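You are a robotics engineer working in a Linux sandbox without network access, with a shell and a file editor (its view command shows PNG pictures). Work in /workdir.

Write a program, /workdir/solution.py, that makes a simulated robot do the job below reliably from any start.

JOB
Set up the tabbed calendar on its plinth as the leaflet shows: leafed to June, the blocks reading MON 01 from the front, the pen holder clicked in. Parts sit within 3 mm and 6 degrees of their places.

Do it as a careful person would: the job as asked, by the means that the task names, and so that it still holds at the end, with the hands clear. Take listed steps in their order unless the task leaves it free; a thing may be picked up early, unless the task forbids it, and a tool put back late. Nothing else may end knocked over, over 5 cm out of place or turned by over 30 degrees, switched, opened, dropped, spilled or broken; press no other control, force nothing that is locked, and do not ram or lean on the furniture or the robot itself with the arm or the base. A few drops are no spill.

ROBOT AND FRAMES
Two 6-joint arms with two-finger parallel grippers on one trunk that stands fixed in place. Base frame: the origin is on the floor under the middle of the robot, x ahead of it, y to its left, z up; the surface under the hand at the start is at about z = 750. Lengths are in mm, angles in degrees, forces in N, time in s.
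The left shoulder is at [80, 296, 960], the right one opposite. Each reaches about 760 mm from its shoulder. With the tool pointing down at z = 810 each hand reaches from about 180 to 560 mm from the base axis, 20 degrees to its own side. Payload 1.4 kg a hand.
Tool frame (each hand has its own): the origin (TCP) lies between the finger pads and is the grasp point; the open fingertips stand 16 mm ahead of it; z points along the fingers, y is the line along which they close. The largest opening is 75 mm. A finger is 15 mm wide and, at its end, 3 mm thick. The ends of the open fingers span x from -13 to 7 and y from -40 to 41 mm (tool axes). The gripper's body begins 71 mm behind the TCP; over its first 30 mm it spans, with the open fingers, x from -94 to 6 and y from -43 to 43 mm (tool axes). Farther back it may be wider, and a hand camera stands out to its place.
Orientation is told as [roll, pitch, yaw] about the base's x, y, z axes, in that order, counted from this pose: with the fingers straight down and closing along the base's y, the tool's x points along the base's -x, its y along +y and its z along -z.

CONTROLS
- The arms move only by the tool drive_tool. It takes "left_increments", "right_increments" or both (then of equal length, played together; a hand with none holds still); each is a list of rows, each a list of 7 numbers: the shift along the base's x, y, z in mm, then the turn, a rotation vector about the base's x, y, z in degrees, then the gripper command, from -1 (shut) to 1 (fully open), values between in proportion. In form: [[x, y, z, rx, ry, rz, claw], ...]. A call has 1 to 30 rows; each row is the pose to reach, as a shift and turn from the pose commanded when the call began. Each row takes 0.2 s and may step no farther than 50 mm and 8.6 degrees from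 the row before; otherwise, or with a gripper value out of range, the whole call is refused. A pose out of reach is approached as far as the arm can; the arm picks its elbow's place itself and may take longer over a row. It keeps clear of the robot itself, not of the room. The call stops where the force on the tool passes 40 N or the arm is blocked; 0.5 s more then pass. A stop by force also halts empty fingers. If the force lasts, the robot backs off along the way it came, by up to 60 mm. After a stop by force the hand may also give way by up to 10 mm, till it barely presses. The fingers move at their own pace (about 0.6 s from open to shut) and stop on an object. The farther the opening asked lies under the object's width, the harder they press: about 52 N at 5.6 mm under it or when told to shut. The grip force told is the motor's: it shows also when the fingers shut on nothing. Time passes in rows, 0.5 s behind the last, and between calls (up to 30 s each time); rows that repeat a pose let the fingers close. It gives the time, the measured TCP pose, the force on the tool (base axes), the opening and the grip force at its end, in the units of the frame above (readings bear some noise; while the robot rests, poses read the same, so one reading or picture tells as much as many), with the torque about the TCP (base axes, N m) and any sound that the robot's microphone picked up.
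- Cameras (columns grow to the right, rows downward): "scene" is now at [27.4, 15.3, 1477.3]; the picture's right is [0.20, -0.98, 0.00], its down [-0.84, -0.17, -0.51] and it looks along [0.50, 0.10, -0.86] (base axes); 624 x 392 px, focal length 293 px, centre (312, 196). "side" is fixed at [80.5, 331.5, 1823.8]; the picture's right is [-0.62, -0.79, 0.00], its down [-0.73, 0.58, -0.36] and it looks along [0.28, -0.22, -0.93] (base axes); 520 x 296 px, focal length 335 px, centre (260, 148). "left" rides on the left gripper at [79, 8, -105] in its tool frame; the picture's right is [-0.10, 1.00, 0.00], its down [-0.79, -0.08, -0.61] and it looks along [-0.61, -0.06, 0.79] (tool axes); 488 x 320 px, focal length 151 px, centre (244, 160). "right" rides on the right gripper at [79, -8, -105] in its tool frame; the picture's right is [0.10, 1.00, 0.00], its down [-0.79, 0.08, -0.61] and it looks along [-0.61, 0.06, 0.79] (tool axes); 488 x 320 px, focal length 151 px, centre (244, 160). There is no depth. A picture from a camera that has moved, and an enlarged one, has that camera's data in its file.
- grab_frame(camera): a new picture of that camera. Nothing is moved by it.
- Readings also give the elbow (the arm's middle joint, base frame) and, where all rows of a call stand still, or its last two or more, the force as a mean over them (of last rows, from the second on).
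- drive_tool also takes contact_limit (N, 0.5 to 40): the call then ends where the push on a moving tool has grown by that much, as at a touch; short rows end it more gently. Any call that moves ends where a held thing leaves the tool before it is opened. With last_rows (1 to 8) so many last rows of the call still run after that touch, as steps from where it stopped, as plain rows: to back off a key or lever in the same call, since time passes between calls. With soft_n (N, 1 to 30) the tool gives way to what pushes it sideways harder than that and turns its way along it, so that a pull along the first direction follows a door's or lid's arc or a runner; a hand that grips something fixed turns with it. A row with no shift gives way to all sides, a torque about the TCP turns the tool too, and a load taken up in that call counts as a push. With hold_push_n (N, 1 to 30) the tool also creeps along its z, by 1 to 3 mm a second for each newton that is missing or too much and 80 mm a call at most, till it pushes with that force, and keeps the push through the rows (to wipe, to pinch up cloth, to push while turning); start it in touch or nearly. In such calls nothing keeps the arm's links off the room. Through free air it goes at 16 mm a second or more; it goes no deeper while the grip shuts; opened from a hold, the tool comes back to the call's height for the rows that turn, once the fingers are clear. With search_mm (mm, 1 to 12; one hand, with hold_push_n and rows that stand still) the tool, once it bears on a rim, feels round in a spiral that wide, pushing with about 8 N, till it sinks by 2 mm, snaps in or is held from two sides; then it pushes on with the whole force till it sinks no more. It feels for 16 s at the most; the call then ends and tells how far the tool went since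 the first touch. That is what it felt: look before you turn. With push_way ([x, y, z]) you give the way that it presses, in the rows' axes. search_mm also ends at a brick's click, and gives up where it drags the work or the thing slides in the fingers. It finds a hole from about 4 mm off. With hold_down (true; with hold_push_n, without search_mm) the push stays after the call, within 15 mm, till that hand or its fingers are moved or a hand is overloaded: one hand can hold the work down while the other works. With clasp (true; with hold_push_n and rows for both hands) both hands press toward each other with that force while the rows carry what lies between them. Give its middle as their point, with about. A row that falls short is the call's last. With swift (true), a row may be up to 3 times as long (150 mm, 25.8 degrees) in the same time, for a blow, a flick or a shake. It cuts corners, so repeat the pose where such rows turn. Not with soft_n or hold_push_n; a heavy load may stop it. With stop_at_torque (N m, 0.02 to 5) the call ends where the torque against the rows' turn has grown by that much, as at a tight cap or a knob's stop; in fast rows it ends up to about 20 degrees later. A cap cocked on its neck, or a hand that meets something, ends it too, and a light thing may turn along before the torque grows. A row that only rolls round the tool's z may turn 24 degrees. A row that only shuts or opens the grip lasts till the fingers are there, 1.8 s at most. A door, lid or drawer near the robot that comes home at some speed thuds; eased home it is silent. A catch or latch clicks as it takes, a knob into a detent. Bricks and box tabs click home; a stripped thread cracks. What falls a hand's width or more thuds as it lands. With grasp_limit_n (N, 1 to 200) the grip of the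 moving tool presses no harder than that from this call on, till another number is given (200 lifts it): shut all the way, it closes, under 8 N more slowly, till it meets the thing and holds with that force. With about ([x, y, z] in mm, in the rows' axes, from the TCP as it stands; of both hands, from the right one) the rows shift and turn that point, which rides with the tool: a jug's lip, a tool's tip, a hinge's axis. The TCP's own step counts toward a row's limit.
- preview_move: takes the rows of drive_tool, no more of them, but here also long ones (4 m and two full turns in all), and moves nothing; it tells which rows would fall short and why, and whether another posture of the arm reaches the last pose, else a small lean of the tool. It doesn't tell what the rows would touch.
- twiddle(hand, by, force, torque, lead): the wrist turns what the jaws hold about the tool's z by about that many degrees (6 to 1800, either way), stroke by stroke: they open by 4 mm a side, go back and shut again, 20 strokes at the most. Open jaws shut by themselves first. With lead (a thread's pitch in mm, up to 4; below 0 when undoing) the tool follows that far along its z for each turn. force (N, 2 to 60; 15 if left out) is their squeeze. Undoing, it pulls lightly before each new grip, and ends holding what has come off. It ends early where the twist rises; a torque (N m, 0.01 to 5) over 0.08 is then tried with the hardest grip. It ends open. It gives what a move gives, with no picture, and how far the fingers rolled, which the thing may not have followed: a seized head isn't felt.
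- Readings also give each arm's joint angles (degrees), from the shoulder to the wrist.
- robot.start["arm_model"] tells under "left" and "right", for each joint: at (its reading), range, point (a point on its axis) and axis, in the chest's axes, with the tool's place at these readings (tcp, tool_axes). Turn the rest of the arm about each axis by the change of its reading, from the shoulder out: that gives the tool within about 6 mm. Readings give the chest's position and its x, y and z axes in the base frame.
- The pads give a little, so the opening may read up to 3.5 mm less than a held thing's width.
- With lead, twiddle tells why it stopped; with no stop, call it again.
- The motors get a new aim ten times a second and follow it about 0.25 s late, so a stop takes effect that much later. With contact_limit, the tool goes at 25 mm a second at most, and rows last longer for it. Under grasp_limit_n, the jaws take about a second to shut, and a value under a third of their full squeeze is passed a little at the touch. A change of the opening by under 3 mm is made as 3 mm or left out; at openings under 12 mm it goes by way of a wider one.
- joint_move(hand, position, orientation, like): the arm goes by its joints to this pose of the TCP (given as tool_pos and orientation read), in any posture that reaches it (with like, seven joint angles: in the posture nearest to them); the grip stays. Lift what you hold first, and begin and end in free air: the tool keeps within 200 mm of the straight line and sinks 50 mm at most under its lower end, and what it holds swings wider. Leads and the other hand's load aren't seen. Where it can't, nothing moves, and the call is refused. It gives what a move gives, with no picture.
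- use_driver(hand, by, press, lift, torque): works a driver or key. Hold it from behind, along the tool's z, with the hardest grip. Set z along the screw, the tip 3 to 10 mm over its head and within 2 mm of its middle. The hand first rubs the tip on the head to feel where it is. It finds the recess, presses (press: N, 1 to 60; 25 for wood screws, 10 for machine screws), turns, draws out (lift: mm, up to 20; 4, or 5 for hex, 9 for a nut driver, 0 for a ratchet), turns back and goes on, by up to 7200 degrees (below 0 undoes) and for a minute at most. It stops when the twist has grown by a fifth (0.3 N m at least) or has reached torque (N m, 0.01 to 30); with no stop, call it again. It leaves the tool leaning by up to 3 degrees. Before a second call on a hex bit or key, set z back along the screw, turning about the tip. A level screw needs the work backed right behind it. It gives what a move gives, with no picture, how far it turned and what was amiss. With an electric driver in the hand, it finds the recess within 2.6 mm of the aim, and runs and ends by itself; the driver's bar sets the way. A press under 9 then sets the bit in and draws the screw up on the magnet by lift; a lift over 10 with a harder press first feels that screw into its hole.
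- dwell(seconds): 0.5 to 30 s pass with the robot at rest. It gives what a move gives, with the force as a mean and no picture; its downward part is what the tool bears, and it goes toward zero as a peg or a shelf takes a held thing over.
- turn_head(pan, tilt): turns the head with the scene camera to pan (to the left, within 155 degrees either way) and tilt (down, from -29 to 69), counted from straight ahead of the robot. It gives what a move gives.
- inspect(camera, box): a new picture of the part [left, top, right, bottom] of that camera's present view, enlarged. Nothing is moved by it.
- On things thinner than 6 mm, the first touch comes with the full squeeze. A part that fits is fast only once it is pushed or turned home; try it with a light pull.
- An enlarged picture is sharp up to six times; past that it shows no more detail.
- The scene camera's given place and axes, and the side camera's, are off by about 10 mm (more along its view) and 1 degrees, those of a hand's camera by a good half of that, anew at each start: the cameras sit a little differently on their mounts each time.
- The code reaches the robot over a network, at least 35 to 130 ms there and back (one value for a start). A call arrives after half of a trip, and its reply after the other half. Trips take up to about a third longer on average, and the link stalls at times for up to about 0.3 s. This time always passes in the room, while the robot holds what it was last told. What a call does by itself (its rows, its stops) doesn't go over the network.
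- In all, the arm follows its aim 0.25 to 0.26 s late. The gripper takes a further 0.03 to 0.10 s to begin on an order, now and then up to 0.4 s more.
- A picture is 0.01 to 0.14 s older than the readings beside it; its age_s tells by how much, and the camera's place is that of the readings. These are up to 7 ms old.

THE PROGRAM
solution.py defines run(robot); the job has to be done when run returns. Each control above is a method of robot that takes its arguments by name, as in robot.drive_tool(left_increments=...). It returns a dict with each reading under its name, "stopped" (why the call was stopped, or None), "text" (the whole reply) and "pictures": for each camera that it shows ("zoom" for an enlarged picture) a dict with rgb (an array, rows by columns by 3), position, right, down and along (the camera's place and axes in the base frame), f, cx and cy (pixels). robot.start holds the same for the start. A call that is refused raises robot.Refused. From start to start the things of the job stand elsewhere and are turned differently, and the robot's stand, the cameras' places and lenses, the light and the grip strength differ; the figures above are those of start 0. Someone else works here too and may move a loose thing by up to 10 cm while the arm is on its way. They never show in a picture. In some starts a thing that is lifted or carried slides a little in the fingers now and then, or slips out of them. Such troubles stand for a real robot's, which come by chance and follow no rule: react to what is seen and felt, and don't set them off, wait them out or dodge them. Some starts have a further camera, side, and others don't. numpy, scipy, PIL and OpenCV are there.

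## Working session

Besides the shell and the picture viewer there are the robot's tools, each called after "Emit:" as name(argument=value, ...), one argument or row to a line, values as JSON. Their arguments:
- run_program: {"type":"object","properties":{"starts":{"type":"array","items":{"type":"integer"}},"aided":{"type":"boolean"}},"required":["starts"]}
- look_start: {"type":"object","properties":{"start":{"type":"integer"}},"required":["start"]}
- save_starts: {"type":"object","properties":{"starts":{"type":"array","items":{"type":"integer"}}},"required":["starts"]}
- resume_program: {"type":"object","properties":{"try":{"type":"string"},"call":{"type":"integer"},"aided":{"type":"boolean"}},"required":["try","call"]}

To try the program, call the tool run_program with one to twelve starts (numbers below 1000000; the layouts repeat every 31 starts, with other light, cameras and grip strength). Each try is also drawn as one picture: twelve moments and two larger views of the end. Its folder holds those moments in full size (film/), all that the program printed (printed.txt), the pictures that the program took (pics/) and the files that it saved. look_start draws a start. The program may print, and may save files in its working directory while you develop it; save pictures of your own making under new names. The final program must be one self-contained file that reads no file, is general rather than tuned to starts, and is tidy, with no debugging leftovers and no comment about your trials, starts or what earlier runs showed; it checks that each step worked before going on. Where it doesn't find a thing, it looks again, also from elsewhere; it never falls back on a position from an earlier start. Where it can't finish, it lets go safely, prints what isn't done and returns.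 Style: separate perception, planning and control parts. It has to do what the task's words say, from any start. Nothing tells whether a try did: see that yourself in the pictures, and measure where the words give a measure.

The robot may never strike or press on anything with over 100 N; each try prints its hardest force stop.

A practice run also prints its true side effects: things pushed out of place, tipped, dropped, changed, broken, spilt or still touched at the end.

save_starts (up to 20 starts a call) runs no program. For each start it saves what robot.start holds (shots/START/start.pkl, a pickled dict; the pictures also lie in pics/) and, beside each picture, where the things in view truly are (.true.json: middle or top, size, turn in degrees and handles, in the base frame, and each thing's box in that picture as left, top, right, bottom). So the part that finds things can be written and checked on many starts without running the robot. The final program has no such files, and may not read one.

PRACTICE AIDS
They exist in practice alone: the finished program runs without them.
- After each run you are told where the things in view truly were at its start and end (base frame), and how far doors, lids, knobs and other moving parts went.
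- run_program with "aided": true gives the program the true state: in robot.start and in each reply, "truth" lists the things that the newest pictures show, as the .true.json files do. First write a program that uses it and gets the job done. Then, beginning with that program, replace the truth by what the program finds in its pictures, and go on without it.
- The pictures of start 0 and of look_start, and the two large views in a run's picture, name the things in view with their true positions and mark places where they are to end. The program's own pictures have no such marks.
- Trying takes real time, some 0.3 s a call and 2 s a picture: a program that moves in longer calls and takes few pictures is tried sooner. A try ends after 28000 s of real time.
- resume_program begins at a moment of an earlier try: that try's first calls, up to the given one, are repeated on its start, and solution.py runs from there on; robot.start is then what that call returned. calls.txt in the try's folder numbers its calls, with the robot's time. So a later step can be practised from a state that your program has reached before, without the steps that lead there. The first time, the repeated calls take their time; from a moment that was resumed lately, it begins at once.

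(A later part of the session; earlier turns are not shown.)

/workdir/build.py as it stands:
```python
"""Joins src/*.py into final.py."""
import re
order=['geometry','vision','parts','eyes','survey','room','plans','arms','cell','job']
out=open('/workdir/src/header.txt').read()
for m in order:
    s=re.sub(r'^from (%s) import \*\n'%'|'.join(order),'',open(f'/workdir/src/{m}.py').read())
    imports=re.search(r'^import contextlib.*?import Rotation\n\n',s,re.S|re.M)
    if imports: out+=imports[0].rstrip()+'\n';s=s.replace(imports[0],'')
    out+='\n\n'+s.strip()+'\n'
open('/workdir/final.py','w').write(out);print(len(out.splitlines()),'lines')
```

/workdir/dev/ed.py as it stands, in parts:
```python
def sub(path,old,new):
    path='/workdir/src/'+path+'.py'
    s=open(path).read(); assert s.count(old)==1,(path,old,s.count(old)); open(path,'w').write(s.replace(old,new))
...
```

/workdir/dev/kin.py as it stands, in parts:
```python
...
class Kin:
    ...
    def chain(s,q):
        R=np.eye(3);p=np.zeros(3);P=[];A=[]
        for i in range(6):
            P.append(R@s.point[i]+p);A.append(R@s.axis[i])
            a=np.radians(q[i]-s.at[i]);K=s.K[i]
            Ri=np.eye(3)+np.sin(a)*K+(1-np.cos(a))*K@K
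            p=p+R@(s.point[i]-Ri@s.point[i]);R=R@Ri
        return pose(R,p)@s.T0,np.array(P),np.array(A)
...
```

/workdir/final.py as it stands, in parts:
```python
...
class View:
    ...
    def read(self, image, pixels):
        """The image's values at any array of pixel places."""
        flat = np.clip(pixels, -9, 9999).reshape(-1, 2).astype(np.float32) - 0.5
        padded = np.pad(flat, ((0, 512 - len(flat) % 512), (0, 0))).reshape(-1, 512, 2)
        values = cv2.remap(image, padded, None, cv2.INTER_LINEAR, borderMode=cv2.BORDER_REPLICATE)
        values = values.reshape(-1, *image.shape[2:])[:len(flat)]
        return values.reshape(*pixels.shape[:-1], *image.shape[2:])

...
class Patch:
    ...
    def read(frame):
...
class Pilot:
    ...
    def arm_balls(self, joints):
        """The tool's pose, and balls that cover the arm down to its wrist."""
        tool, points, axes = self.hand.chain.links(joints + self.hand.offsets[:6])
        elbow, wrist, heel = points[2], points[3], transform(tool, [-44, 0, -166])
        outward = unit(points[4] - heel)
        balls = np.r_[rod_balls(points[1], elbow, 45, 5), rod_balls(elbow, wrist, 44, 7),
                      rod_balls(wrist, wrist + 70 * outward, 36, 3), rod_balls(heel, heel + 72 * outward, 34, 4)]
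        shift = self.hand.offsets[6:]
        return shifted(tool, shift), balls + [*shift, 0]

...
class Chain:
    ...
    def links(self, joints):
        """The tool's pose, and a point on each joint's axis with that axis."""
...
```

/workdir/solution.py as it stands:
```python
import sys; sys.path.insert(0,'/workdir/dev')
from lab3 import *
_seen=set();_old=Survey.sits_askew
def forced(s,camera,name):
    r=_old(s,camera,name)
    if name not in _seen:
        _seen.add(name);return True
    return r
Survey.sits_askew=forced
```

```bash
cd /workdir && cat src/parts.py | cut -c1-200
```

```text
from vision import *
# ======================================================================
# The parts: their sizes, and edge models of them
# ======================================================================
PAD_TOP = 755.0
PLINTH_TOP = 773.0

# Plinth frame: origin in the middle of its top, x to its right, y to its back.
PLINTH_LOW, PLINTH_HIGH = np.array([-162.5, -90, -18]), np.array([162.5, 90, 0])
PLINTH_CORNERS = box_corners(PLINTH_LOW, PLINTH_HIGH)
RECESS_DEPTH = 5.0
GROOVES = np.array([[-17.6, -8.1, 0], [-17.6, 72.0, 0]])
GROOVE_SIZE = np.array([268.8, 11.6])
POCKETS = {"weekday": np.array([-79.6, -62.4, 0]), "white": np.array([-22.7, -62.4, 0]),
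           "red": np.array([18.3, -62.4, 0])}
HOLE = np.array([134.6, -53.3, 0])

# Block frames: origin in the middle, z up; the weekday block reads MON from -y.
BLOCK_SIZES = {"weekday": np.array([62.0, 30, 30]), "white": np.full(3, 30.0), "red": np.full(3, 30.0)}
BEVELS = {"weekday": 0.9, "white": 0.2, "red": 0.9}

# Calendar frame: origin in the middle of the ring axis, x to the right, y from foot to rings,
# z out of the front page.
HALF_WIDTH, FOOT, PAGE_FOOT = 109.0, -171.4, -138.5
TAB_END, TAB_PITCH, TAB_HEIGHT = 133.0, 21.43, 20.1
EAR_END, EAR_TOP = 128.5, -144.5
FRONT_FACE, BACK_FACE = -1.8, -7.0
HINGE, SPREAD = np.array([0, -8, -4.4]), 27.7
CALENDAR_BOX = ([-TAB_END, FOOT, BACK_FACE], [TAB_END, 7, 5])
BACK_BOARD_BOX = ([-TAB_END, FOOT - HINGE[1], -8], [TAB_END, 0, 1])
BACK_BOARD = offset(*HINGE) @ pose(rx(SPREAD))
STANDING = offset(*GROOVES[0] - [0, 0.2, RECESS_DEPTH]) @ pose(rx(90 - SPREAD / 2)) @ offset(0, -FOOT, 3)
TENT_CORNERS = np.r_[box_corners(*CALENDAR_BOX), transform(BACK_BOARD, box_corners(*BACK_BOARD_BOX))]
JUNE = 5
TAB_COLOURS = np.array([[48, 98, 175], [118, 68, 160], [52, 142, 92],
                        [205, 168, 42], [215, 105, 52], [178, 48, 55]], float)

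# Holder, pen and rack frames: origin in the middle of the underside, z up.
SHAPES = {"plinth": [(PLINTH_LOW, PLINTH_HIGH)], "calendar": [CALENDAR_BOX],
          "riser": [([-80, -140, -45], [80, -25, BACK_FACE - 1])],
          "rack": [([-55, -25, 0], [55, 25, 34])],
          "holder": [([-12, -12, 0], [12, 12, 14]), ([-9, -9, 14], [9, 9, 56])],
          "pen": [([-5, -5, 0], [5, 5, 134])],
          **{name: [(-size / 2, size / 2)] for name, size in BLOCK_SIZES.items()}}

PEG_RADIUS, PEG_LENGTH, BORE_DEPTH = 5.0, 10.0, 40.0
RIM = np.array([8.3, 0, 56])
ROD_SIZES = {"holder": np.array([18.0, 18, 56]), "pen": np.array([10.0, 10, 134])}
PART_SIZES = {**BLOCK_SIZES, **ROD_SIZES}

# Where the loose parts are to end, in the plinth's frame.
SEATS = {**{name: offset(*pocket + 9.3 * Z) for name, pocket in POCKETS.items()},
         "holder": offset(*HOLE - PEG_LENGTH * Z), "pen": offset(*HOLE + 6 * Z)}

# The holes that the rods stand in: a rod's pose there, how much of it is hidden, and its play.
SOCKETS = {("holder", "rack"): (offset(-28, 0, 24), 10, (1, 1, 0.7, 0.7, 0.7, 0.1)),
           ("holder", "plinth"): (SEATS["holder"], 10, (0.5, 0.5, 0.5, 3, 3, 0.1)),
           ("pen", "rack"): (offset(30, 0, 5), 36, (1, 1, 0.7, 2, 2, 0.1)),
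           ("pen", "plinth"): (SEATS["pen"], 50, (0.8, 0.8, 0.5, 3, 3, 0.1))}

# The poses in which the loose parts come to rest on a level top, with their middles over the origin.
STANCES = {"weekday": [offset(z=15), pose(ry(90), 31 * Z)], "white": [offset(z=15)], "red": [offset(z=15)],
           "holder": [pose(ry(94), [-28, 0, 13]), pose(ry(-94), [28, 0, 13]), np.eye(4), pose(ry(180), 56 * Z)],
           "pen": [pose(ry(90), [-67, 0, 5]), pose(ry(-90), [67, 0, 5])]}

PAD_CORNERS = np.array([[-430.0, -160, 0], [430, -160, 0], [430, 160, 0], [-430, 160, 0]])
PAD_THICKNESS = 5.0
PATCHES = {"pad": Patch([0, 0, 0], [860, 320], [-0.135, -0.045, -0.55], [0.06, 0.07, 0.3]),
           "plinth": Patch([0, 0, 0], [325, 180], [0.23, -0.15, -0.7], [0.08, 0.09, 0.35]),
           "calendar": Patch([0, -155, 0], [218, 33], [-0.35, 0.45, -0.8], [0.14, 0.14, 0.3]),
           "rack": Patch([0, 0, 26], [110, 54], [0.19, -0.34, -0.45], [0.08, 0.1, 0.35]),
           "weekday": Patch([0, 0, 7], [62, 36], [-0.045, 0.06, -1.35], [0.06, 0.06, 0.35]),
           "white": Patch([0, 0, 15], [28, 28], [-0.03, 0.045, 0.25], [0.05, 0.05, 0.14]),
           "red": Patch([0, 0, 8], [32, 32], [0.9, 0, -0.8], [0.25, 0.15, 0.4])}

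PAD_TINT = unit([-1, -0.7, -0.9])
WOOD_TINT = unit([1, -1, 0])
BOARD_TINT = unit([-1, -0.2, 1.2])
GOLD_TINT = unit([1, 0.7, 0])


def chroma(colour):
    return unit(colour - np.mean(colour, -1, keepdims=True))


def pad_edges():
    """The pad's outline against the desk; in front, that is its lower edge."""
    edges = Edges(25)
    for k, inward in enumerate((Y, -X, -Y, X)):
        edges.rim(PAD_CORNERS[[k, (k + 1) % 4]] - (k == 0) * PAD_THICKNESS * Z, Z, inward, PAD_TINT)
    return edges


def add_recess(edges, centre, size):
    """The rim of a rectangular recess, and the foot of each wall that can be seen."""
    corners = centre + np.array([[-1, -1, 0], [1, -1, 0], [1, 1, 0], [-1, 1, 0]]) * np.r_[size, 0] / 2
    for k, wall in enumerate((Y, -X, -Y, X)):
        a, b = corners[k], corners[(k + 1) % 4]
        sunk = 2.2 * wall - 4.7 * Z
        edges.line(a, b, (Z, wall), wall - Z, DARKER, trim=1.5)
        edges.line(a, b, (Z, -wall), wall, DARKER, trim=1.5)
        edges.line(a + sunk, b + sunk, (wall - 0.15 * Z, (size[1 - k % 2] - 2) * Z - 5 * wall), Z, DARKER, trim=2.5)


def plinth_edges(piece):
    edges = Edges(piece).box(PLINTH_LOW, PLINTH_HIGH, WOOD_TINT, crease=DARKER)
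    for groove in GROOVES:
        add_recess(edges, groove, GROOVE_SIZE)
    for name, pocket in POCKETS.items():
        add_recess(edges, pocket, BLOCK_SIZES[name][:2] + [3.5, 4.2])
    return edges.add(Edges().ring(-0.8, 5.5, DARKER, count=10), offset(*HOLE))


def page_height(month, y):
    return 1 + (3.7 - 0.42 * month) * y / PAGE_FOOT


def tab_corners(month):
    """The corners of a month's tab (January is 0) while its leaf lies on the front board."""
    side = 1 - 2 * (month % 2)
    low = PAGE_FOOT + month // 2 * TAB_PITCH
    corners = np.array([[HALF_WIDTH, low, 0], [TAB_END, low, 0],
                        [TAB_END, low + TAB_HEIGHT, 0], [HALF_WIDTH, low + TAB_HEIGHT, 0]]) * [side, 1, 1]
    corners[:, 2] = page_height(month, corners[:, 1])
    return corners


def calendar_edges(first_month=0):
    """The front of the calendar, with the leaves from this month on."""
    edges = Edges(15)
    span = np.array([-X, X]) * HALF_WIDTH
    edges.line(*span + [0, FOOT, FRONT_FACE], (Z, Y), Y, BOARD_TINT)
    edges.line(*span + [0, FOOT, FRONT_FACE], (Z, -Y), Y, BOARD_TINT)
    if first_month == 0:
        edges.rim(span + Z, Z, -Y, LIGHTER)
        edges.rim(span + [0, -74.7, 3.0], Z, Y, LIGHTER)
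        edges.rim([[-100, -99.6, 3.7], [-3, -99.6, 3.7]], Z, -Y, LIGHTER)
        edges.rim([[1, -86.0, 3.3], [105, -86.0, 3.3]], Z, -Y, LIGHTER)
    for month in range(first_month, 12):
        corners = tab_corners(month)
        for k in range(4):
            a, b = corners[k], corners[(k + 1) % 4]
            edges.rim([a, b], Z, unit(corners.mean(0) - (a + b) / 2), chroma(TAB_COLOURS[month % 6]))
    return edges


def ear_edges():
    """The left ear of the back board, in that board's frame."""
    corners = np.array([[-HALF_WIDTH, EAR_TOP, 0], [-EAR_END, EAR_TOP, 0], [-EAR_END, FOOT, 0], [-60, FOOT, 0]]) - HINGE[1] * Y
    edges = Edges(7)
    for k, inward in enumerate((-Y, X, Y)):
        edges.rim(corners[k:k + 2], Z, inward, BOARD_TINT)
    return edges


def spread_of(view, calendar):
    """How far (degrees) the back board is swung out, as its left ear shows past the front board."""
    for box in (([-HALF_WIDTH, FOOT, -3], [HALF_WIDTH, 0, 0]), ([-TAB_END, PAGE_FOOT, 0], [TAB_END, 0, 4])):
        view.hide(transform(calendar, box_corners(*box)), 1)
    angles = np.arange(0, SPREAD + 3, 0.25)
    scores = rank_poses(view, ear_edges(), [calendar @ offset(*HINGE) @ pose(rx(angle)) for angle in angles], 0.7)
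    return float(angles[scores.argmax()])


def tab_square(month):
    corners = tab_corners(month)
    return pose(rx(-1.5), corners.mean(0) + np.sign(corners[0, 0]) * X)


def printed_calendar(view, frame, month):
    """The calendar's front at this month, with the print that a view shows of its tabs and its page."""
    tabs = [tab_square(each) for each in range(month, 12)]
    page = [pose(rx(-1.5), [x, y, page_height(month, y)]) for x in range(-96, 97, 16) for y in range(-126, -15, 15)]
    squares = np.array(tabs + page)
    patterns = flat_pictures(view, frame @ squares, Prints.HALF)
    grain = [cv2.cornerMinEigenVal(pattern.mean(-1), 13)[Prints.HALF, Prints.HALF] for pattern in patterns[len(tabs):]]
    chosen = [*range(len(tabs)), *len(tabs) + np.argsort(grain)[-45:]]
    model = calendar_edges(month)
    model.prints = Prints(squares[chosen], [patterns[k] for k in chosen])
    return model


def tab_shows(view, prints, frame, month):
    """Whether a month's tab, with its colour and its name, lies in front."""
    tab = prints[month:month + 1]
    likeness = max((found[2] for found in tab.matches(view, frame, 2)), default=0)
    colour = flat_pictures(view, frame @ tab.squares, Prints.HALF)[0].mean((0, 1))
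    return likeness > 0.6 and chroma(colour) @ chroma(tab.patterns[0].mean((0, 1))) > 0.85


# Letters as strokes between the points of a 9 x 9 grid. A face is given by its turn from the
# block's top, its text, the height and middle of that text, and each letter's middle and width.
STROKES = {"0": "30 11 04 17 38 58 77 84 71 50 30", "1": "06 48 40,00 80", "2": "06 17 38 58 77 86 75 22 00 80",
           "3": "07 38 58 87 86 54 34,54 83 81 50 30 01", "5": "78 18 04 35 55 84 82 71 50 30 01",
           "7": "08 88 87 54 30", "M": "00 08 18 40 78 88 80", "N": "00 08 80 88", "T": "08 88,48 40",
           "U": "08 03 11 30 50 71 83 88", "E": "88 08 00 80,04 74", "W": "08 20 48 60 88",
           "D": "00 08 48 77 84 71 40 00", "O": "30 11 04 17 38 58 77 84 71 50 30", "H": "00 08,80 88,04 84"}
SIDES = [rz(90 * k) @ rx(90) for k in range(4)]
FACES = {"weekday": [(SIDES[0], "MON", 13.6, 2.0, [(-14.7, 13.5), (0.7, 13.7), (15.6, 11.7)]),
                     (np.eye(3), "TUE", 15.6, 2.0, [(-15.4, 13.2), (-0.6, 13.0), (15.1, 12.5)]),
                     (SIDES[2], "WED", 13.6, 2.0, [(-13.7, 18.5), (1.9, 10.7), (14.9, 11.0)]),
                     (rx(180), "THU", 15.0, 2.0, [(-15.6, 12.8), (-1.0, 12.6), (15.0, 12.6)])],
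         **{name: [(side, digit, 17.0, 2.2, [(0, 12)]) for side, digit in zip(SIDES, digits)]
            for name, digits in (("white", "0123"), ("red", "1257"))}}
BLOCK_COLOURS = {"weekday": np.array([30.0, 30, 32]), "white": np.array([210.0, 208, 200]), "red": np.array([170.0, 40, 42])}
CLEAR_READING = 0.2
BLOCK_TINTS = {"weekday": DARKER, "white": PLAIN, "red": chroma(BLOCK_COLOURS["red"])}


def block_lettering(name):
    ink = np.full(3, 25.0 if name == "white" else 210.0) - BLOCK_COLOURS[name]
    squares, patterns = [], []
    for rotation, text, height, level, places in FACES[name]:
        face = np.zeros((8 * 31, 8 * 63), np.float32)
        for letter, (middle, width) in zip(text, places):
            for stroke in STROKES[letter].split(","):
                points = np.array([[int(x), int(y)] for x, y in stroke.split()]) / 8 - 0.5
                points = points * [width - 3, height - 3] + [31.5 + middle, 15.5 + level]
                cv2.polylines(face, [np.int32(8 * points)], False, 1, 24)
        face = cv2.GaussianBlur(cv2.resize(face, (63, 31), interpolation=cv2.INTER_AREA), (0, 0), 0.8)
        for x in (round(middle) for middle, _ in places):
            squares.append(pose(rotation) @ offset(x, 2, 15))
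            patterns.append(np.float32(face[8:27, 22 + x:41 + x, None] * ink))
    return Prints(squares, patterns)


def block_symmetries(name):
    """The turns that leave a block's outline as it is; no turn comes first."""
    turns = sorted(Rotation.create_group("O").as_matrix().round(), key=np.trace, reverse=True)
    return [pose(each) for each in turns if np.allclose(np.abs(each) @ BLOCK_SIZES[name], BLOCK_SIZES[name])]


def block_edges(name, glaring=False):
    """A bevelled block. Of two faces that show, the squarer one gives the edge between them.

    A glaring face ends at the bevel, and need not have the block's tint.
    """
    edges = Edges(6)
    for face, other in itertools.permutations(np.r_[np.eye(3), -np.eye(3)], 2):
        if face @ other == 0:
            ends = (face + other + np.outer((1, -1), np.cross(face, other))) * BLOCK_SIZES[name] / 2
            inset, tint = (BEVELS[name] * other, PLAIN) if glaring else (0.3 * (face + other), BLOCK_TINTS[name])
            edges.line(*ends - inset, (face, -other), -other, tint, trim=1.1)
            edges.line(*ends - BEVELS[name] * other, (other, face - other), -other, PLAIN, trim=1.1)
    return edges


def locate_block(view, name, guess, doubt, floor):
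    """Fits a block's outline above the height floor, and reads from its lettering which way it lies.

    Gives the fit, and how strongly the lettering speaks for it.
    """
    lettering = BLOCK_LETTERING[name]

    def read(frame):
        scores = [sum(max(likeness - 0.55, -0.25) * min(facing / 0.3, 1)
                      for _, _, likeness, facing in lettering.matches(view, frame @ each, 1))
                  for each in BLOCK_SYMMETRIES[name]]
        best = int(np.argmax(scores)) if max(scores) > scores[0] + 0.1 and max(scores) > 0.1 else 0
        prior, frame = (each @ BLOCK_SYMMETRIES[name][best] for each in (guess, frame))
        outlines = LOOSE_EDGES[name][:1 + (scores[best] > CLEAR_READING)]
        fits = [fit_pose([(view, each.above(prior, floor)), (view, lettering)], prior, doubt, (1.5, 1), frame) for each in outlines]
        return (fits[0] if fits[0].support > fits[-1].support - 0.1 else fits[-1]), scores[best]

    starts = locate(view, EDGES[name].above(guess, floor), guess, doubt), fit_pose([(view, lettering)], guess, doubt, (9, 5, 3), guess)
    return max((read(start.frame) for start in starts), key=lambda each: each[0].support + each[1] / 3)


def holder_edges():
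    """The tube with its mouth and bore, and the collar with the bevel above it."""
    edges = Edges(8).tube(17, 54, 9.2, PLAIN).ring(55.4, 9.2, PLAIN).ring(53.2, 5.7, DARKER, facing=Z - 0.5 * X, count=12)
    for height, radius, upward in ((16, 9.2, 0.1), (14.1, 12.1, 0.3), (10.2, 12.1, -0.1)):
        edges.ring(height, radius, PLAIN, facing=X + upward * Z)
    return edges


def bare_holder_edges():
    """The same with all that shows when it is in no hole: its peg and its ends."""
    edges = Edges(4).tube(1, PEG_LENGTH - 1, PEG_RADIUS, PLAIN).tube(PEG_LENGTH, 14, 12.1, PLAIN)
    edges.ring(55.5, 9.2, PLAIN, facing=X - 0.05 * Z, side=-Z).ring(0.3, 4.7, PLAIN, facing=X, side=Z, count=10)
    return edges.add(holder_edges(), np.eye(4))


def pen_edges():
    """The dark barrel, with its golden point and band."""
    edges = Edges(10).tube(12, 59, 4.8, DARKER).tube(66, 126, 5, DARKER).ring(134, 3.3, DARKER, facing=Z - X, count=8)
    for height, radius, side in ((10.5, 4.7, -Z), (60, 5.1, Z), (65, 5.1, -Z)):
        edges.ring(height, radius, GOLD_TINT, facing=X, side=side, count=12)
    return edges.add(Edges(5).tube(-3.3, 10.5, 0.7, chroma(GOLD_TINT), taper=-3.9), np.eye(4))


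# Tool frame. The outline of the finger on the +y side, with y counted from its pad.
FINGER_INNER = np.array([[-10.3, 0.8, 13.8], [-18.0, 0.8, 5.8], [-24.5, 0.8, -3.2],
                         [-31.6, 0.8, -15.2], [-39.3, 0.8, -27.2], [-43.0, 0.8, -33.2]])
FINGER_OUTER = np.array([[4.4, 2.5, 14.8], [4.4, 4.0, 6.8], [4.3, 5.9, -3.2], [4.6, 7.5, -13.2],
                         [4.9, 11.5, -23.2], [4.8, 15.8, -33.2], [4.7, 20.1, -43.2]])
FINGER_HULL = np.array([[5, 0, 16], [-11, 0, 16], [5, 3, 16], [5, 8, -13], [5, 28, -60],
                        [5, 0, -60], [-25, 0, -3], [-60, 0, -58], [-60, 28, -60]], float)
FINGERTIP = np.array([-3.0, 0, 16])


def finger_points(points, side, opening):
    return (points + [0, opening / 2, 0]) * [1, side, 1]


def finger_edges(opening):
    edges = Edges(6)
    for side in (1, -1):
        edges.rim(finger_points(FINGER_INNER, side, opening), [3, 0, -4], side * Y, DARKER, trim=0.3)
        edges.rim(finger_points(FINGER_OUTER, side, opening), [3, 0, -4], -side * Y, DARKER, trim=0.3)
    return edges


EDGES = {"plinth": plinth_edges(14), "calendar": calendar_edges(0), "holder": holder_edges(), "pen": pen_edges(),
         "rack": Edges(10).box(*SHAPES["rack"][0], unit([1, 0.3, -1.2]), crease=DARKER),
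         **{name: block_edges(name) for name in BLOCK_SIZES}}
FINE_PLINTH_EDGES = plinth_edges(7)
PLINTH_WITH_HOLDER = plinth_edges(7).add(EDGES["holder"], SEATS["holder"])
LOOSE_EDGES = {"holder": [bare_holder_edges()], "pen": [EDGES["pen"]],
               **{name: [EDGES[name], block_edges(name, glaring=True)] for name in BLOCK_SIZES}}
BLOCK_LETTERING = {name: block_lettering(name) for name in BLOCK_SIZES}
BLOCK_SYMMETRIES = {name: block_symmetries(name) for name in BLOCK_SIZES}
PAD_EDGES = pad_edges()
```

```bash
cd /workdir && cat > /tmp/e.py <<'EOF'
from ed import *
sub('room','tool, points, axes = self.hand.chain.links(joints + self.hand.offsets[:6])','tool, points, _ = self.hand.chain.links(joints + self.hand.offsets[:6])')
EOF
./py /tmp/e.py; cat src/eyes.py; cat src/geometry.py | head -130
```

```text
from arms import *
# ======================================================================
# Perception: the cameras
# ======================================================================


def given_camera(picture):
    axes = np.column_stack([picture["right"], picture["down"], picture["along"]])
    return pose(nearest_rotation(axes), picture["position"])


class Camera:
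    """A camera whose pose is kept more exactly than its pictures tell."""

    def __init__(self, link, name):
        self.link, self.name = link, name
        self.lens = link.robot.start["pictures"][name]
        self.pose = given_camera(self.lens)

    def turn(self, pan, tilt):
        """Turns the head. Gives the new view."""
        self.link.call("turn_head", pan=pan, tilt=tilt)
        self.lens = self.link.picture(self.name)
        self.pose = given_camera(self.lens)
        return View(self.lens, self.pose)

    def scale_at(self, point):
        return View(self.lens, self.pose).scale_at(point)

    def doubt_at(self, point):
        """How far off a thing at this point may seem: three shifts and three turns."""
        return np.array([1, 1, 0.3, 0.1, 0.1, 0.4])

    def look(self, points=None, margin=6):
        """A new view; with points, one enlarged on them."""
        camera, box = self.pose, None
        if points is not None:
            whole = View(self.lens, camera)
            pixels = whole.project(points)
            low, high = (np.clip(corner, 0, whole.size) for corner in (pixels.min(0) - margin, pixels.max(0) + margin))
            half = np.maximum(high - low, whole.size / 6) / 2
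            middle = np.clip((low + high) / 2, half, whole.size - half)
            box = np.r_[middle - half, middle + half] if (2 * half < 0.9 * whole.size).all() else None
        return View(self.link.picture(self.name, box), camera)

    def look_for(self, model, guess, doubt, hidden=()):
        """A view of where a part may be. hidden lists the bodies that block the view, by their corners."""
        corners = transform(guess, model.ends[:, 0])
        view = self.look(corners, 4 + 2 * max(doubt[:3]) * self.scale_at(corners.mean(0)))
        for points in hidden:
            view.hide(points)
        return view

    def sight(self, model, guess, doubt, least, hidden=(), fewest=16):
        """The pose of a part near the guessed one, or None if too small a share or too few of its pieces show."""
        fit = locate(self.look_for(model, guess, doubt, hidden), model, guess, doubt, least + 0.1)
        return fit.frame if fit.support >= least and fit.count >= fewest else None


class HandCamera(Camera):
    """The camera on a hand. Its place on the hand is measured on the outline of the fingers."""

    def __init__(self, hand):
        self.link, self.name, self.hand = hand.link, hand.name, hand
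        self.lens = self.link.robot.start["pictures"][self.name]
        self.mount = inverse(hand.motor_pose()) @ given_camera(self.lens)

    @property
    def pose(self):
        return self.hand.pose @ self.mount

    def doubt_at(self, point):
        return self.hand.doubt_at(point)

    def aimed(self, rotation, target, distance, above=24.0):
        """The pose of a hand turned like this that shows a target so many degrees above its fingers."""
        sight = rotation @ self.mount[:3, :3] @ rx(above) @ Z
        return pose(rotation, target - distance * sight - rotation @ place_of(self.mount))

    def measure_mount(self):
        """Tells whether the fingers stood out well enough."""
        eye = offset(*place_of(self.mount))
        model = Edges().add(finger_edges(self.hand.opening), inverse(eye))
        view = Camera.look(self, transform(self.hand.pose @ eye, model.ends[:, 0]), margin=18)
        view.camera = self.mount
        fit = locate(view, model, eye, (5, 4, 5, 0.4, 0.4, 0.4), enough=0.85)
        if fit.support > 0.75:
            self.mount = eye @ inverse(fit.frame) @ self.mount
        return fit.support > 0.75

    def measure_grip(self, model, grip, proof):
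        """The hand's pose in the frame of the part that it holds, or None. proof is the support that a slip needs."""
        held, slipped = (0.4, 0.5, 2, 0.3, 0.7, 0.3), (4, 0.6, 5, 0.6, 6, 0.6)
        view = self.look_for(model, self.hand.pose @ inverse(grip), slipped)
        view.camera = self.mount
        for doubt, least in ((held, 0.62), (slipped, proof)):
            fit = locate(view, model, inverse(grip), doubt)
            if fit.support > least:
                return inverse(fit.frame)
        return None

    def look(self, points=None, margin=6):
        view = super().look(points, margin)
        tool = self.hand.pose
        for side in (1, -1):
            view.hide(transform(tool, finger_points(FINGER_HULL, side, self.hand.opening)), 2)
        view.hide(transform(tool, box_corners([-60, -50, -90], [14, 50, -56])), 2)
        return view
# ======================================================================
# Geometry: poses are 4 x 4 matrices, lengths are mm, angles are degrees
# ======================================================================
import contextlib
import copy
import itertools
from functools import partial

import cv2
import numpy as np
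from scipy.linalg import eigh
from scipy.spatial.distance import cdist
from scipy.spatial.transform import Rotation

X, Y, Z = np.eye(3)
TOOL_DOWN = np.diag([-1.0, 1.0, -1.0])


def unit(v):
    v = np.asarray(v, float)
    return v / np.maximum(np.linalg.norm(v, axis=-1, keepdims=True), 1e-12)


def length(v):
    return float(np.linalg.norm(v))


def wrap(angle, period=360.0):
    return (angle + period / 2) % period - period / 2


def turn(rotvec):
    return Rotation.from_rotvec(np.radians(rotvec)).as_matrix()


def rx(angle):
    return turn(angle * X)


def ry(angle):
    return turn(angle * Y)


def rz(angle):
    return turn(angle * Z)


def rotvec_of(rotation):
    return np.degrees(Rotation.from_matrix(rotation[:3, :3]).as_rotvec())


def angle_between(a, b):
    return float(np.degrees(np.arccos(np.clip(unit(a) @ unit(b), -1, 1))))


def nearest_rotation(matrix):
    u, _, v = np.linalg.svd(matrix)
    return u @ v


def axes_from(z, y):
    """The rotation with this z axis whose y axis lies nearest to y."""
    z = unit(z)
    y = unit(y - z * (z @ y))
    return np.column_stack([np.cross(y, z), y, z])


def pose(rotation=None, position=(0, 0, 0)):
    result = np.eye(4)
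    if rotation is not None:
        result[:3, :3] = rotation[:3, :3]
    result[:3, 3] = position
    return result


def offset(x=0.0, y=0.0, z=0.0):
    return pose(None, (x, y, z))


def inverse(frame):
    return pose(frame[:3, :3].T, -frame[:3, :3].T @ frame[:3, 3])


def place_of(frame):
    return frame[:3, 3].copy()


def yaw_of(frame):
    return float(np.degrees(np.arctan2(frame[1, 0], frame[0, 0])))


def tilt_of(frame):
    return angle_between(frame[:3, 2], Z)


def transform(frame, points):
    return np.asarray(points, float) @ frame[:3, :3].T + frame[:3, 3]


def shifted(frame, shift):
    return pose(frame, frame[:3, 3] + shift)


def levelled(frame, height):
    return pose(rz(yaw_of(frame)), [*frame[:2, 3], height])


def slid_along_sight(frame, camera, rise):
    """The pose that is so much higher and lies in the same direction from the camera."""
    sight = place_of(frame) - place_of(camera)
    return shifted(frame, sight * rise / sight[2])


def turned_about(frame, rotation, centre):
    return pose(rotation @ frame[:3, :3], centre + rotation @ (frame[:3, 3] - centre))


def nudged(frame, step):
    """The frame after a shift and a turn about its own origin, both in the outer axes."""
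    return pose(turn(step[3:6]) @ frame[:3, :3], frame[:3, 3] + step[:3])


def difference(goal, start):
    """The step for which nudged(start, step) is goal."""
    return np.r_[goal[:3, 3] - start[:3, 3], rotvec_of(goal[:3, :3] @ start[:3, :3].T)]


def box_corners(low, high):
    return np.array(list(itertools.product(*zip(low, high))), float)
```

```bash
cd /workdir && cat src/vision.py
```

```text
from geometry import *
# ======================================================================
# Perception, general part: pictures, and fitting models of parts to them
# ======================================================================
PLAIN = np.zeros(3)
LIGHTER = np.ones(3) / np.sqrt(3)
DARKER = -LIGHTER


class View:
    """A picture together with the camera that took it."""

    def __init__(self, picture, camera):
        self.rgb = np.asarray(picture["rgb"], np.float32)[..., :3]
        self.size = np.array(self.rgb.shape[1::-1])
        self.focal = picture["f"]
        self.centre = np.array([picture["cx"], picture["cy"]])
        self.camera = camera
        self.smooth = cv2.GaussianBlur(self.rgb, (0, 0), 0.7)
        self.free = np.ones(self.rgb.shape[:2], np.uint8)

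    @property
    def eye(self):
        return self.camera[:3, 3]

    def project(self, points):
        local = (np.asarray(points, float) - self.eye) @ self.camera[:3, :3]
        return local[..., :2] / np.maximum(local[..., 2:], 1.0) * self.focal + self.centre

    def rays(self, pixels):
        flat = (np.asarray(pixels, float) - self.centre) / self.focal
        return np.concatenate([flat, np.ones_like(flat[..., :1])], -1) @ self.camera[:3, :3].T

    def on_level(self, pixels, height):
        rays = self.rays(pixels)
        return self.eye + rays * (height - self.eye[2]) / np.minimum(rays[..., 2:], -1e-3)

    def scale_at(self, point):
        """Pixels per mm at this point."""
        return self.focal / max((point - self.eye) @ self.camera[:3, 2], 20.0)

    def read(self, image, pixels):
        """The image's values at any array of pixel places."""
        flat = np.clip(pixels, -9, 9999).reshape(-1, 2).astype(np.float32) - 0.5
        padded = np.pad(flat, ((0, 512 - len(flat) % 512), (0, 0))).reshape(-1, 512, 2)
        values = cv2.remap(image, padded, None, cv2.INTER_LINEAR, borderMode=cv2.BORDER_REPLICATE)
        values = values.reshape(-1, *image.shape[2:])[:len(flat)]
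        return values.reshape(*pixels.shape[:-1], *image.shape[2:])

    def colours(self, points):
        return self.read(self.smooth, self.project(points))

    def shows(self, pixels, border=2):
        inside = ((pixels > border) & (pixels < self.size - border)).all(-1)
        return inside & (self.read(self.free, pixels) > 0)

    def hide(self, points, margin=3):
        """Marks the outline of a convex body, cut off just ahead of the lens, as blocking the view."""
        depths = (points - self.eye) @ self.camera[:3, 2] - 12
        ahead, behind = np.flatnonzero(depths > 0), np.flatnonzero(depths <= 0)
        cuts = [(points[j] * depths[i] - points[i] * depths[j]) / (depths[i] - depths[j]) for i in ahead for j in behind]
        if len(ahead):
            hull = cv2.convexHull(self.project([*points[ahead], *cuts]).astype(np.int32))
            cv2.fillConvexPoly(self.free, hull, 0)
            cv2.polylines(self.free, [hull], True, 0, 2 * int(margin) + 1)


class Edges:
    """The edges of a part, in its own frame, cut into short straight pieces.

    A piece shows while the camera lies ahead of both of its two facings. It is looked for as
    a rise of its tint (a colour mix) in the direction of its side, or as any change of colour
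    if its tint is PLAIN.
    """

    def __init__(self, piece=10.0):
        self.piece = piece
        self.table = np.zeros((0, 6, 3))
        self.prints = None

    @property
    def ends(self):
        return self.table[:, :2]

    @property
    def middle(self):
        return (self.ends.min((0, 1)) + self.ends.max((0, 1))) / 2

    def line(self, a, b, facings, side, tint, trim=0.8):
        a, b = np.array(a, float), np.array(b, float)
        along = unit(b - a)
        count = max(1, round(length(b - a) / self.piece + 0.01))
        knots = np.linspace(a + trim * along, b - trim * along, count + 1)
        rest = np.tile(np.array([*unit(facings), side, tint], float), (count, 1, 1))
        self.table = np.r_[self.table, np.concatenate([knots[:-1, None], knots[1:, None], rest], 1)]
        return self

    def rim(self, points, normal, inward, tint, trim=0.8):
        """The border of a flat face with this normal."""
            self.line(a, b, (normal, normal), inward, tint, trim)
        return self

    def box(self, low, high, tint, crease=PLAIN):
        """A box, whose outline has this tint; crease is that of a side as against the top."""
        bounds = np.array([low, high], float)
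        for axis in range(3):
            i, j = sorted({0, 1, 2} - {axis})
            for side_i, side_j in itertools.product((0, 1), repeat=2):
                ends = bounds.copy()
                ends[:, i], ends[:, j] = bounds[side_i, i], bounds[side_j, j]
                first, second = np.eye(3)[[i, j]] * [[2 * side_i - 1], [2 * side_j - 1]]
                self.line(*ends, (first, -second), -second, tint)
                self.line(*ends, (-first, second), -first, tint)
                self.line(*ends, (first, second), -second, crease if j == 2 else PLAIN)
        return self

    def ring(self, height, radius, tint, facing=Z, side=-X, count=16):
        """A circle round the z axis; facing and side are given where it crosses the x axis."""
        half = radius * np.tan(np.pi / count)
        for k in range(count):
            rotation = rz(360 * k / count)
            a, b = (rotation @ [radius * np.cos(np.pi / count) ** 0.3, y, height] for y in (-half, half))
            self.line(a, b, [rotation @ facing] * 2, rotation @ side, tint, trim=0)
        return self

    def tube(self, low, high, radius, tint, taper=0.0):
        """The outline of a cylinder round the z axis, or of a cone whose radius shrinks by taper on the way up."""
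        outward = np.array([high - low, 0, taper])
        for angle, way in itertools.product(range(0, 360, 15), (12, -12)):
            a, b = rz(angle) @ [radius, 0, low], rz(angle) @ [radius - taper, 0, high]
            self.line(a, b, (rz(angle + way) @ outward, -rz(angle - way) @ outward), -rz(angle) @ X, tint)
        return self

    def add(self, other, frame):
        table = other.table.copy()
        table[:, :5] = table[:, :5] @ frame[:3, :3].T
        table[:, :2] += frame[:3, 3]
        self.table = np.r_[self.table, table]
        return self

    def above(self, frame, height):
        """The pieces that lie above this height when the part has this pose."""
        edges = Edges(self.piece)
        edges.table = self.table[transform(frame, self.ends.mean(1))[:, 2] > height]
        return edges

    def seen_from(self, eye):
        """The ends, sides and tints of the pieces that show from this place."""
        facing = (self.table[:, 2:4] * unit(eye - self.ends.mean(1))[:, None]).sum(-1)
        shown = self.table[facing.min(1) > 0]
        return shown[:, :2], shown[:, 4], shown[:, 5]


def edge_pieces(view, model, frame):
    """Where the model's visible pieces lie: ends in space and in the picture, normals, tints."""
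    ends, sides, tints = model.seen_from(transform(inverse(frame), view.eye))
    ends, sides = transform(frame, ends), sides @ frame[:3, :3].T
    pixels = view.project(ends)
    along = pixels[:, 1] - pixels[:, 0]
    normals = unit(along[:, ::-1] * [1, -1])
    toward = view.project(ends.mean(1) + sides) - view.project(ends.mean(1))
    normals *= np.where((normals * toward).sum(-1) < 0, -1, 1)[:, None]
    keep = view.shows(pixels).all(1) & (np.linalg.norm(along, axis=-1) > 1.5)
    return ends[keep], pixels[keep], normals[keep], tints[keep]


def edge_strength(rise, level, tints):
    """How much like the wanted edge each colour step is, for its brightness."""
    tinted = np.abs(tints).sum(-1) > 0
    strength = np.where(tinted, np.maximum((rise * tints).sum(-1), 0), np.linalg.norm(rise, axis=-1))
    return strength, strength / (level + 25)


def find_edges(view, model, frame, reach):
    """For each visible piece, the edge found within reach (mm) to its sides.

    Gives the pieces' middles, the pixels found, the edges' normals and their clearness (0 to 1).
    """
    ends, pixels, normals, tints = edge_pieces(view, model, frame)
    middles = ends.mean(1)
    if not len(ends):
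        return middles, pixels[:, 0], normals, np.zeros(0)
    depth = np.maximum((middles - view.eye) @ view.camera[:3, 2], 20)
    span = np.clip(reach * view.focal / depth, 2.0, 70.0)
    steps = np.arange(-int(span.max()) - 3, int(span.max()) + 3.1, 0.5)
    share = np.linspace(0.08, 0.92, 6)[None, :, None]
    base = pixels[:, :1] * (1 - share) + pixels[:, 1:] * share
    probes = base[:, :, None] + steps[:, None] * normals[:, None, None]
    profile = view.read(view.smooth, probes).mean(1)
    rise = profile[:, 4:] - profile[:, :-4]
    steps = steps[2:-2]
    strength, contrast = edge_strength(rise, profile[:, 2:-2].mean(-1), tints[:, None])
    peaks = np.zeros_like(strength, bool)
    peaks[:, 1:-1] = (strength[:, 1:-1] >= strength[:, :-2]) & (strength[:, 1:-1] > strength[:, 2:])
    peaks &= (np.abs(steps) <= span[:, None]) & view.shows(probes[:, 2, 2:-2])
    clear = contrast / (contrast + 0.15) * peaks
    best = np.clip((clear * np.exp(-0.7 * (steps / span[:, None]) ** 2)).argmax(1), 1, len(steps) - 2)
    rows = np.arange(len(best))
    before, at, after = (strength[rows, best + k] for k in (-1, 0, 1))
    fraction = np.clip(0.5 * (after - before) / np.maximum(2 * at - before - after, 1e-6), -0.5, 0.5)
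    found = view.project(middles) + (steps[best] + 0.5 * fraction)[:, None] * normals
    return middles, found, normals, np.clip((clear[rows, best] - 0.15) / 0.4, 0, 1)


def flat_pictures(view, squares, half):
    """The squares (frames, z outward) as seen from straight above, a pixel to a mm."""
    grid = np.arange(-half - 0.25, half + 0.3, 0.5)
    flat = np.stack(np.meshgrid(grid, grid), -1)
    points = np.einsum("nij,yxj->nyxi", squares[:, :3, :2], flat) + squares[:, None, None, :3, 3]
    fine = view.colours(points)
    return [cv2.GaussianBlur(cv2.resize(each, None, fx=0.5, fy=0.5, interpolation=cv2.INTER_AREA), (0, 0), 0.6)
            for each in fine]


def peak_of(scores):
    """The place of the highest score, counted from the middle, or None if it lies on the border."""
    row, column = np.unravel_index(scores.argmax(), scores.shape)
    if not (0 < row < len(scores) - 1 and 0 < column < len(scores) - 1):
        return None
    lines = np.array([scores[row, column - 1:column + 2], scores[row - 1:row + 2, column]])
    fraction = 0.5 * (lines @ [-1, 0, 1]) / np.maximum(lines @ [-1, 2, -1], 1e-6)
    return np.array([column, row]) + fraction - (len(scores) - 1) / 2


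class Prints:
    """Small pictures of what is printed on a part, each with its square's frame in the part's frame."""

    HALF = 9

    def __init__(self, squares, patterns):
        self.squares, self.patterns = np.array(squares), patterns

    def __getitem__(self, span):
        return Prints(self.squares[span], self.patterns[span])

    def matches(self, view, frame, reach):
        """For each square in view: its number, the pixel where it was found, its likeness, and how squarely it shows."""
        squares = frame @ self.squares
        corners = np.array([transform(square, box_corners([-self.HALF, -self.HALF, 0], [self.HALF, self.HALF, 0]))
                            for square in squares])
        facing = (unit(view.eye - squares[:, :3, 3]) * squares[:, :3, 2]).sum(-1)
        shown = np.flatnonzero((facing > 0.1) & view.shows(view.project(corners)).all(1))
        for k, picture in zip(shown, flat_pictures(view, squares[shown], self.HALF + int(reach) + 2)):
            scores = cv2.matchTemplate(picture, self.patterns[k], cv2.TM_CCOEFF_NORMED)
            peak = peak_of(scores)
            place = transform(squares[k], [0, 0, 0] if peak is None else [*peak, 0])
            yield k, view.project(place), 0.0 if peak is None else float(scores.max()), facing[k]


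def find_prints(view, prints, frame, reach):
    """As find_edges, with each square as two edges: one across the picture, one down it."""
    found = list(prints.matches(view, frame, reach)) * 2
    middles = transform(frame, prints.squares[[each[0] for each in found], :3, 3])
    likeness = np.array([each[2] for each in found])
    return (middles, np.array([each[1] for each in found]).reshape(-1, 2),
            np.repeat(np.eye(2), len(found) // 2, 0), np.clip((likeness - 0.45) / 0.3, 0, 1))


class Fit:
    """A fitted pose, with the share and the number of pieces that lie on edges.

    weakest is that share among the pieces that tell of one level shift, for the shift where it is least:
    a long thing that is fitted too far along its length has much support, but not there.
    """

    def __init__(self, frame, found, slopes):
        self.frame, self.support, self.count = frame, float(found.sum() / max(len(found), 1)), int(found.sum())
        ways = unit(slopes)[:, :2]
        self.weakest = eigh(ways.T @ (ways * found[:, None]), ways.T @ ways + 0.01 * np.eye(2), eigvals_only=True)[0]


def fit_pose(sources, guess, doubt, reaches, start):
    """Moves a part from its guessed pose onto what is found of it. A source is a view and a model.

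    doubt tells how far the guess may be off: three shifts and three turns, in the outer axes.
    """
    prior = np.diag(1 / np.square(np.asarray(doubt, float)))
    frame = start
    for reach in reaches:
        found = [(find_prints if isinstance(model, Prints) else find_edges)(view, model, frame, reach)
                 for view, model in sources]
        local = [transform(inverse(frame), each[0]) for each in found]
        for _ in range(4):
            normal, pull, near, slopes = prior.copy(), prior @ difference(guess, frame), [], []
            for (view, _), points, (_, pixels, normals, clear) in zip(sources, local, found):
                points = transform(frame, points)
                depth = np.maximum((points - view.eye) @ view.camera[:3, 2], 20)
                at = view.project(points)
                lean = -((at - view.centre) * normals).sum(-1, keepdims=True) / view.focal
                slope = np.c_[normals, lean] @ view.camera[:3, :3].T * (view.focal / depth)[:, None]
                slope = np.c_[slope, np.radians(np.cross(points - frame[:3, 3], slope))]
                miss = ((pixels - at) * normals).sum(-1)
                noise = np.hypot(0.5, 0.15 * view.focal / depth)
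                width = np.maximum(noise, 0.3 * reach * view.focal / depth)
                weight = clear / (1 + (miss / width) ** 2) ** 2 / noise ** 2
                normal += slope.T @ (slope * weight[:, None])
                pull += slope.T @ (miss * weight)
                near.append((np.abs(miss) < 1.6 * noise) * np.minimum(2 * clear, 1))
                slopes.append(slope[:, :3])
            frame = nudged(frame, np.linalg.solve(normal, pull))
    return Fit(frame, np.concatenate(near), np.concatenate(slopes))


def rank_poses(view, model, frames, blur):
    """A score for each of many similar poses: how well the model's edges lie on edges there."""
    frames = np.asarray(frames)
    ends, sides, tints = model.seen_from(transform(inverse(frames[0]), view.eye))
    if not len(ends):
        return np.zeros(len(frames))
    sigma = float(np.clip(blur * view.scale_at(transform(frames[0], ends.mean((0, 1)))), 0.7, 25))
    image = cv2.GaussianBlur(view.rgb, (0, 0), sigma)
    middles = ends.mean(1)
    points = np.concatenate([middles, middles + unit(ends[:, 1] - ends[:, 0]), middles + sides])
    pixels = view.project(points @ frames[:, :3, :3].transpose(0, 2, 1) + frames[:, None, :3, 3])
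    centres, ahead, aside = np.split(pixels, 3, axis=1)
    normals = unit((ahead - centres)[..., ::-1] * [1, -1])
    normals *= np.sign((normals * (aside - centres)).sum(-1, keepdims=True))
    inner, outer = (view.read(image, centres + side * 1.3 * sigma * normals) for side in (1, -1))
    _, contrast = edge_strength(inner - outer, (inner + outer).mean(-1) / 2, tints)
    return np.where(view.shows(centres), contrast / (contrast + 0.2), 0.15).mean(1)


def search_pose(view, model, guess, doubt, size, seed):
    """Narrows a cloud of poses round the guess down on those that suit the picture best."""
    chance = np.random.default_rng(seed)
    doubt = np.asarray(doubt, float)
    mean, spread = np.zeros(6), np.eye(6)
    lever = np.repeat([1.0, np.radians(size)], 3) * doubt
    for _ in range(8):
        draws = chance.multivariate_normal(mean, spread, 300)
        draws[0] = mean
        frames = np.tile(guess, (len(draws), 1, 1))
        frames[:, :3, :3] = turn(draws[:, 3:] * doubt[3:]) @ guess[:3, :3]
        frames[:, :3, 3] += draws[:, :3] * doubt[:3]
        across = np.linalg.eigvalsh(spread * np.outer(lever, lever))[-2]
        blur = np.clip(0.4 * np.sqrt(across), 0.02 * size, 0.08 * size + 1)
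        scores = rank_poses(view, model, frames, blur) - 0.001 * (draws ** 2).sum(1)
        best = draws[np.argsort(-scores)[:20]]
        mean, spread = best[:10].mean(0), 0.85 * np.cov(best.T) + 0.15 * spread
    return nudged(guess, mean * doubt)


def sweep_poses(view, model, guess, reach, yaws, count=10):
    """For each of these turns about the vertical, the best pose within reach (mm) of the guess; the best first."""
    steps = np.linspace(-reach, reach, count + 1)
    ranked = []
    for yaw in yaws:
        turned = turned_about(guess, rz(yaw), transform(guess, model.middle))
        frames = [shifted(turned, [x, y, 0]) for x in steps for y in steps]
        scores = rank_poses(view, model, frames, 1.1 * reach / count)
        ranked.append((scores.max(), frames[scores.argmax()]))
    return [frame for _, frame in sorted(ranked, key=lambda each: -each[0])]


def locate(view, model, guess, doubt, enough=0.7):
    """The model's pose in one picture; searches widely if the nearest fit is not good enough."""
    def worth(fit):
        return fit.count * fit.support - 0.5 * np.square(difference(fit.frame, guess) / doubt).sum()

    def refined(start):
        if model.prints is None:
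            return max((fit_pose([(view, model)], guess, doubt, reaches, start) for reaches in ((4, 2.5, 1.5, 1), (1.5, 1.5, 1))), key=worth)
        start = fit_pose([(view, model.prints)], guess, doubt, (18, 12, 6, 3), start).frame
        return fit_pose([(view, model), (view, model.prints)], guess, doubt, (2, 1.5, 1), start)

    best = refined(guess)
    for seed in range(4):
        if best.support >= enough + 0.1 * (seed == 0):
            break
        best = max(best, refined(search_pose(view, model, guess, doubt, length(model.ends.std((0, 1))), seed)), key=worth)
    return best


class Landmarks:
    """The striking spots of a flat print, by which it is found again wherever it shows."""

    def __init__(self, view, frame, box):
        """Takes them from a view of the print, which lies in the plane z = 0 of this frame, within this box."""
        pixels, looks = self.spots_in(view)
        eye, rays = transform(inverse(frame), view.eye), view.rays(pixels) @ frame[:3, :3]
        points = eye - rays * eye[2] / rays[:, 2:]
        inside = ((points > box[0]) & (points < box[1])).all(1)
        self.points, self.looks = points[inside] * [1, 1, 0], looks[inside]

    @staticmethod
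    def spots_in(view):
        spots, looks = cv2.SIFT_create(contrastThreshold=0.012).detectAndCompute(np.uint8(view.rgb), view.free)
        return np.reshape([spot.pt for spot in spots], (-1, 2)) + 0.5, looks if spots else np.zeros((0, 128))

    def poses_in(self, view):
        """The poses that the print may have, the likelier first."""
        pixels, looks = self.spots_in(view)
        apart = np.pad(cdist(self.looks, looks), ((0, 0), (0, 2)), constant_values=999)
        clear = apart.min(1) < 0.85 * np.sort(apart)[:, 1]
        if clear.sum() < 8:
            return []
        points, rays = self.points[clear], (pixels[apart[clear].argmin(1)] - view.centre) / view.focal
        agreed = cv2.findHomography(points[:, :2], rays, cv2.RANSAC, 2 / view.focal, maxIters=20000)[1].ravel() > 0
        if agreed.sum() < 8:
            return []
        _, turns, places, _ = cv2.solvePnPGeneric(points[agreed], rays[agreed], np.eye(3), None, flags=cv2.SOLVEPNP_IPPE)
        return [view.camera @ pose(turn(np.degrees(rotvec.ravel())), place.ravel())
                for rotvec, place in zip(turns, places) if np.isfinite([rotvec, place]).all()]


def changed_places(view, before):
    """The middles of the patches in which a view differs from an earlier one of the same kind, the largest first."""
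    ratio = np.log((view.smooth + 15) / (before.smooth + 15))
    change = np.abs(cv2.GaussianBlur(ratio - np.median(ratio, (0, 1)), (0, 0), 1.0)).max(-1)
    changed = cv2.morphologyEx(np.uint8(change > 0.2) * before.free, cv2.MORPH_CLOSE, np.ones((9, 9)))
    _, _, stats, middles = cv2.connectedComponentsWithStats(changed)
    areas = stats[1:, cv2.CC_STAT_AREA]
    return [middles[k + 1] + 0.5 for k in np.argsort(-areas) if areas[k] > 20]


def tones_of(colours, white):
    """Redness, blueness and brightness, as logarithms and as against this white."""
    logs = np.log((colours + 1) / white)
    return np.stack([logs[..., 0] - logs[..., 1], logs[..., 2] - logs[..., 1], logs.mean(-1)], -1)


class Patch:
    """A level rectangle of one tone by which a thing can be told, in the thing's frame."""

    STEP, PRINT = 3.0, 7
    GRID = np.stack(np.meshgrid(np.arange(120, 820, STEP), np.arange(-700, 800, STEP), [0], indexing="ij"), -1)[:, :, 0]

    def __init__(self, middle, size, tone, leeway):
        self.middle, self.size, self.tone, self.leeway = (np.array(each, float) for each in (middle, size, tone, leeway))

    def likeness(self, view, points, white):
        misfit = (tones_of(view.colours(points), white) - self.tone) / self.leeway
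        likeness = np.float32(np.exp(-0.5 * np.square(misfit).sum(-1)) * view.shows(view.project(points)))
        return cv2.morphologyEx(likeness, cv2.MORPH_CLOSE, np.ones((self.PRINT, self.PRINT)))

    def kernel(self, yaw):
        """Weights that add up the patch and take off a band round it."""
        steps = np.arange(-(half := int(length(self.size) / 2 / self.STEP) + 6), half + 1) * self.STEP
        local = np.stack(np.meshgrid(steps, steps, indexing="ij"), -1) @ rz(yaw)[:2, :2]
        beyond = (np.abs(local) - self.size / 2).max(-1)
        inner, band = beyond < 0, (beyond > 2) & (beyond < 14)
        return np.float32(inner / inner.sum() - 0.7 * band / band.sum())

    def spots(self, view, height, white, count, allowed=lambda points: True):
        """The likeliest poses of the patch, to half a turn, if its thing stands at this height where it is allowed."""
        points = self.GRID + (height + self.middle[2]) * Z
        likeness = self.likeness(view, points, white)
        yaws = np.arange(0, 180, np.clip(900 / self.size[0], 3, 30))
        scores = np.array([cv2.filter2D(likeness, -1, self.kernel(yaw), borderType=cv2.BORDER_CONSTANT) for yaw in yaws])
        best = scores.max(0) * allowed(points)
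        for _ in range(count):
            at = np.unravel_index(best.argmax(), best.shape)
            if best[at] < 0.04:
                return
            yield pose(rz(yaws[scores[:, at[0], at[1]].argmax()]), points[at])
            best[np.linalg.norm(points - points[at], axis=-1) < max(0.8 * self.size[1], 24)] = 0
```

```bash
cd /workdir && python3 build.py && cp final.py solution.py && cp final.py backup/final_112.py && python3 -c "import ast;ast.parse(open('solution.py').read())" && md5sum solution.py && ls runs | sed 's/.*start//' | sort -n | uniq | tr '\n' ' '; ls shots | sort -n | tr '\n' ' '
```

```text
2944 lines
0d5da567683c074dfa6c6a417f18d687  solution.py
0 1 2 3 4 5 6 7 8 9 10 11 12 13 14 15 16 17 18 19 20 21 22 23 24 25 26 27 28 29 31 32 33 34 35 36 37 38 39 40 41 42 43 44 45 46 47 48 49 50 60 62 64 66 67 74 75 77 93 94 95 96 97 98 99 100 101 102 103 104 105 106 107 108 109 110 111 112 113 114 115 116 117 118 119 120 121 122 124 125 126 127 128 129 130 131 132 133 134 135 136 137 138 139 140 141 142 143 144 145 146 0 1 2 3 4 5 6 7 8 9 10 11 12 13 14 15 16 17 18 19 
```

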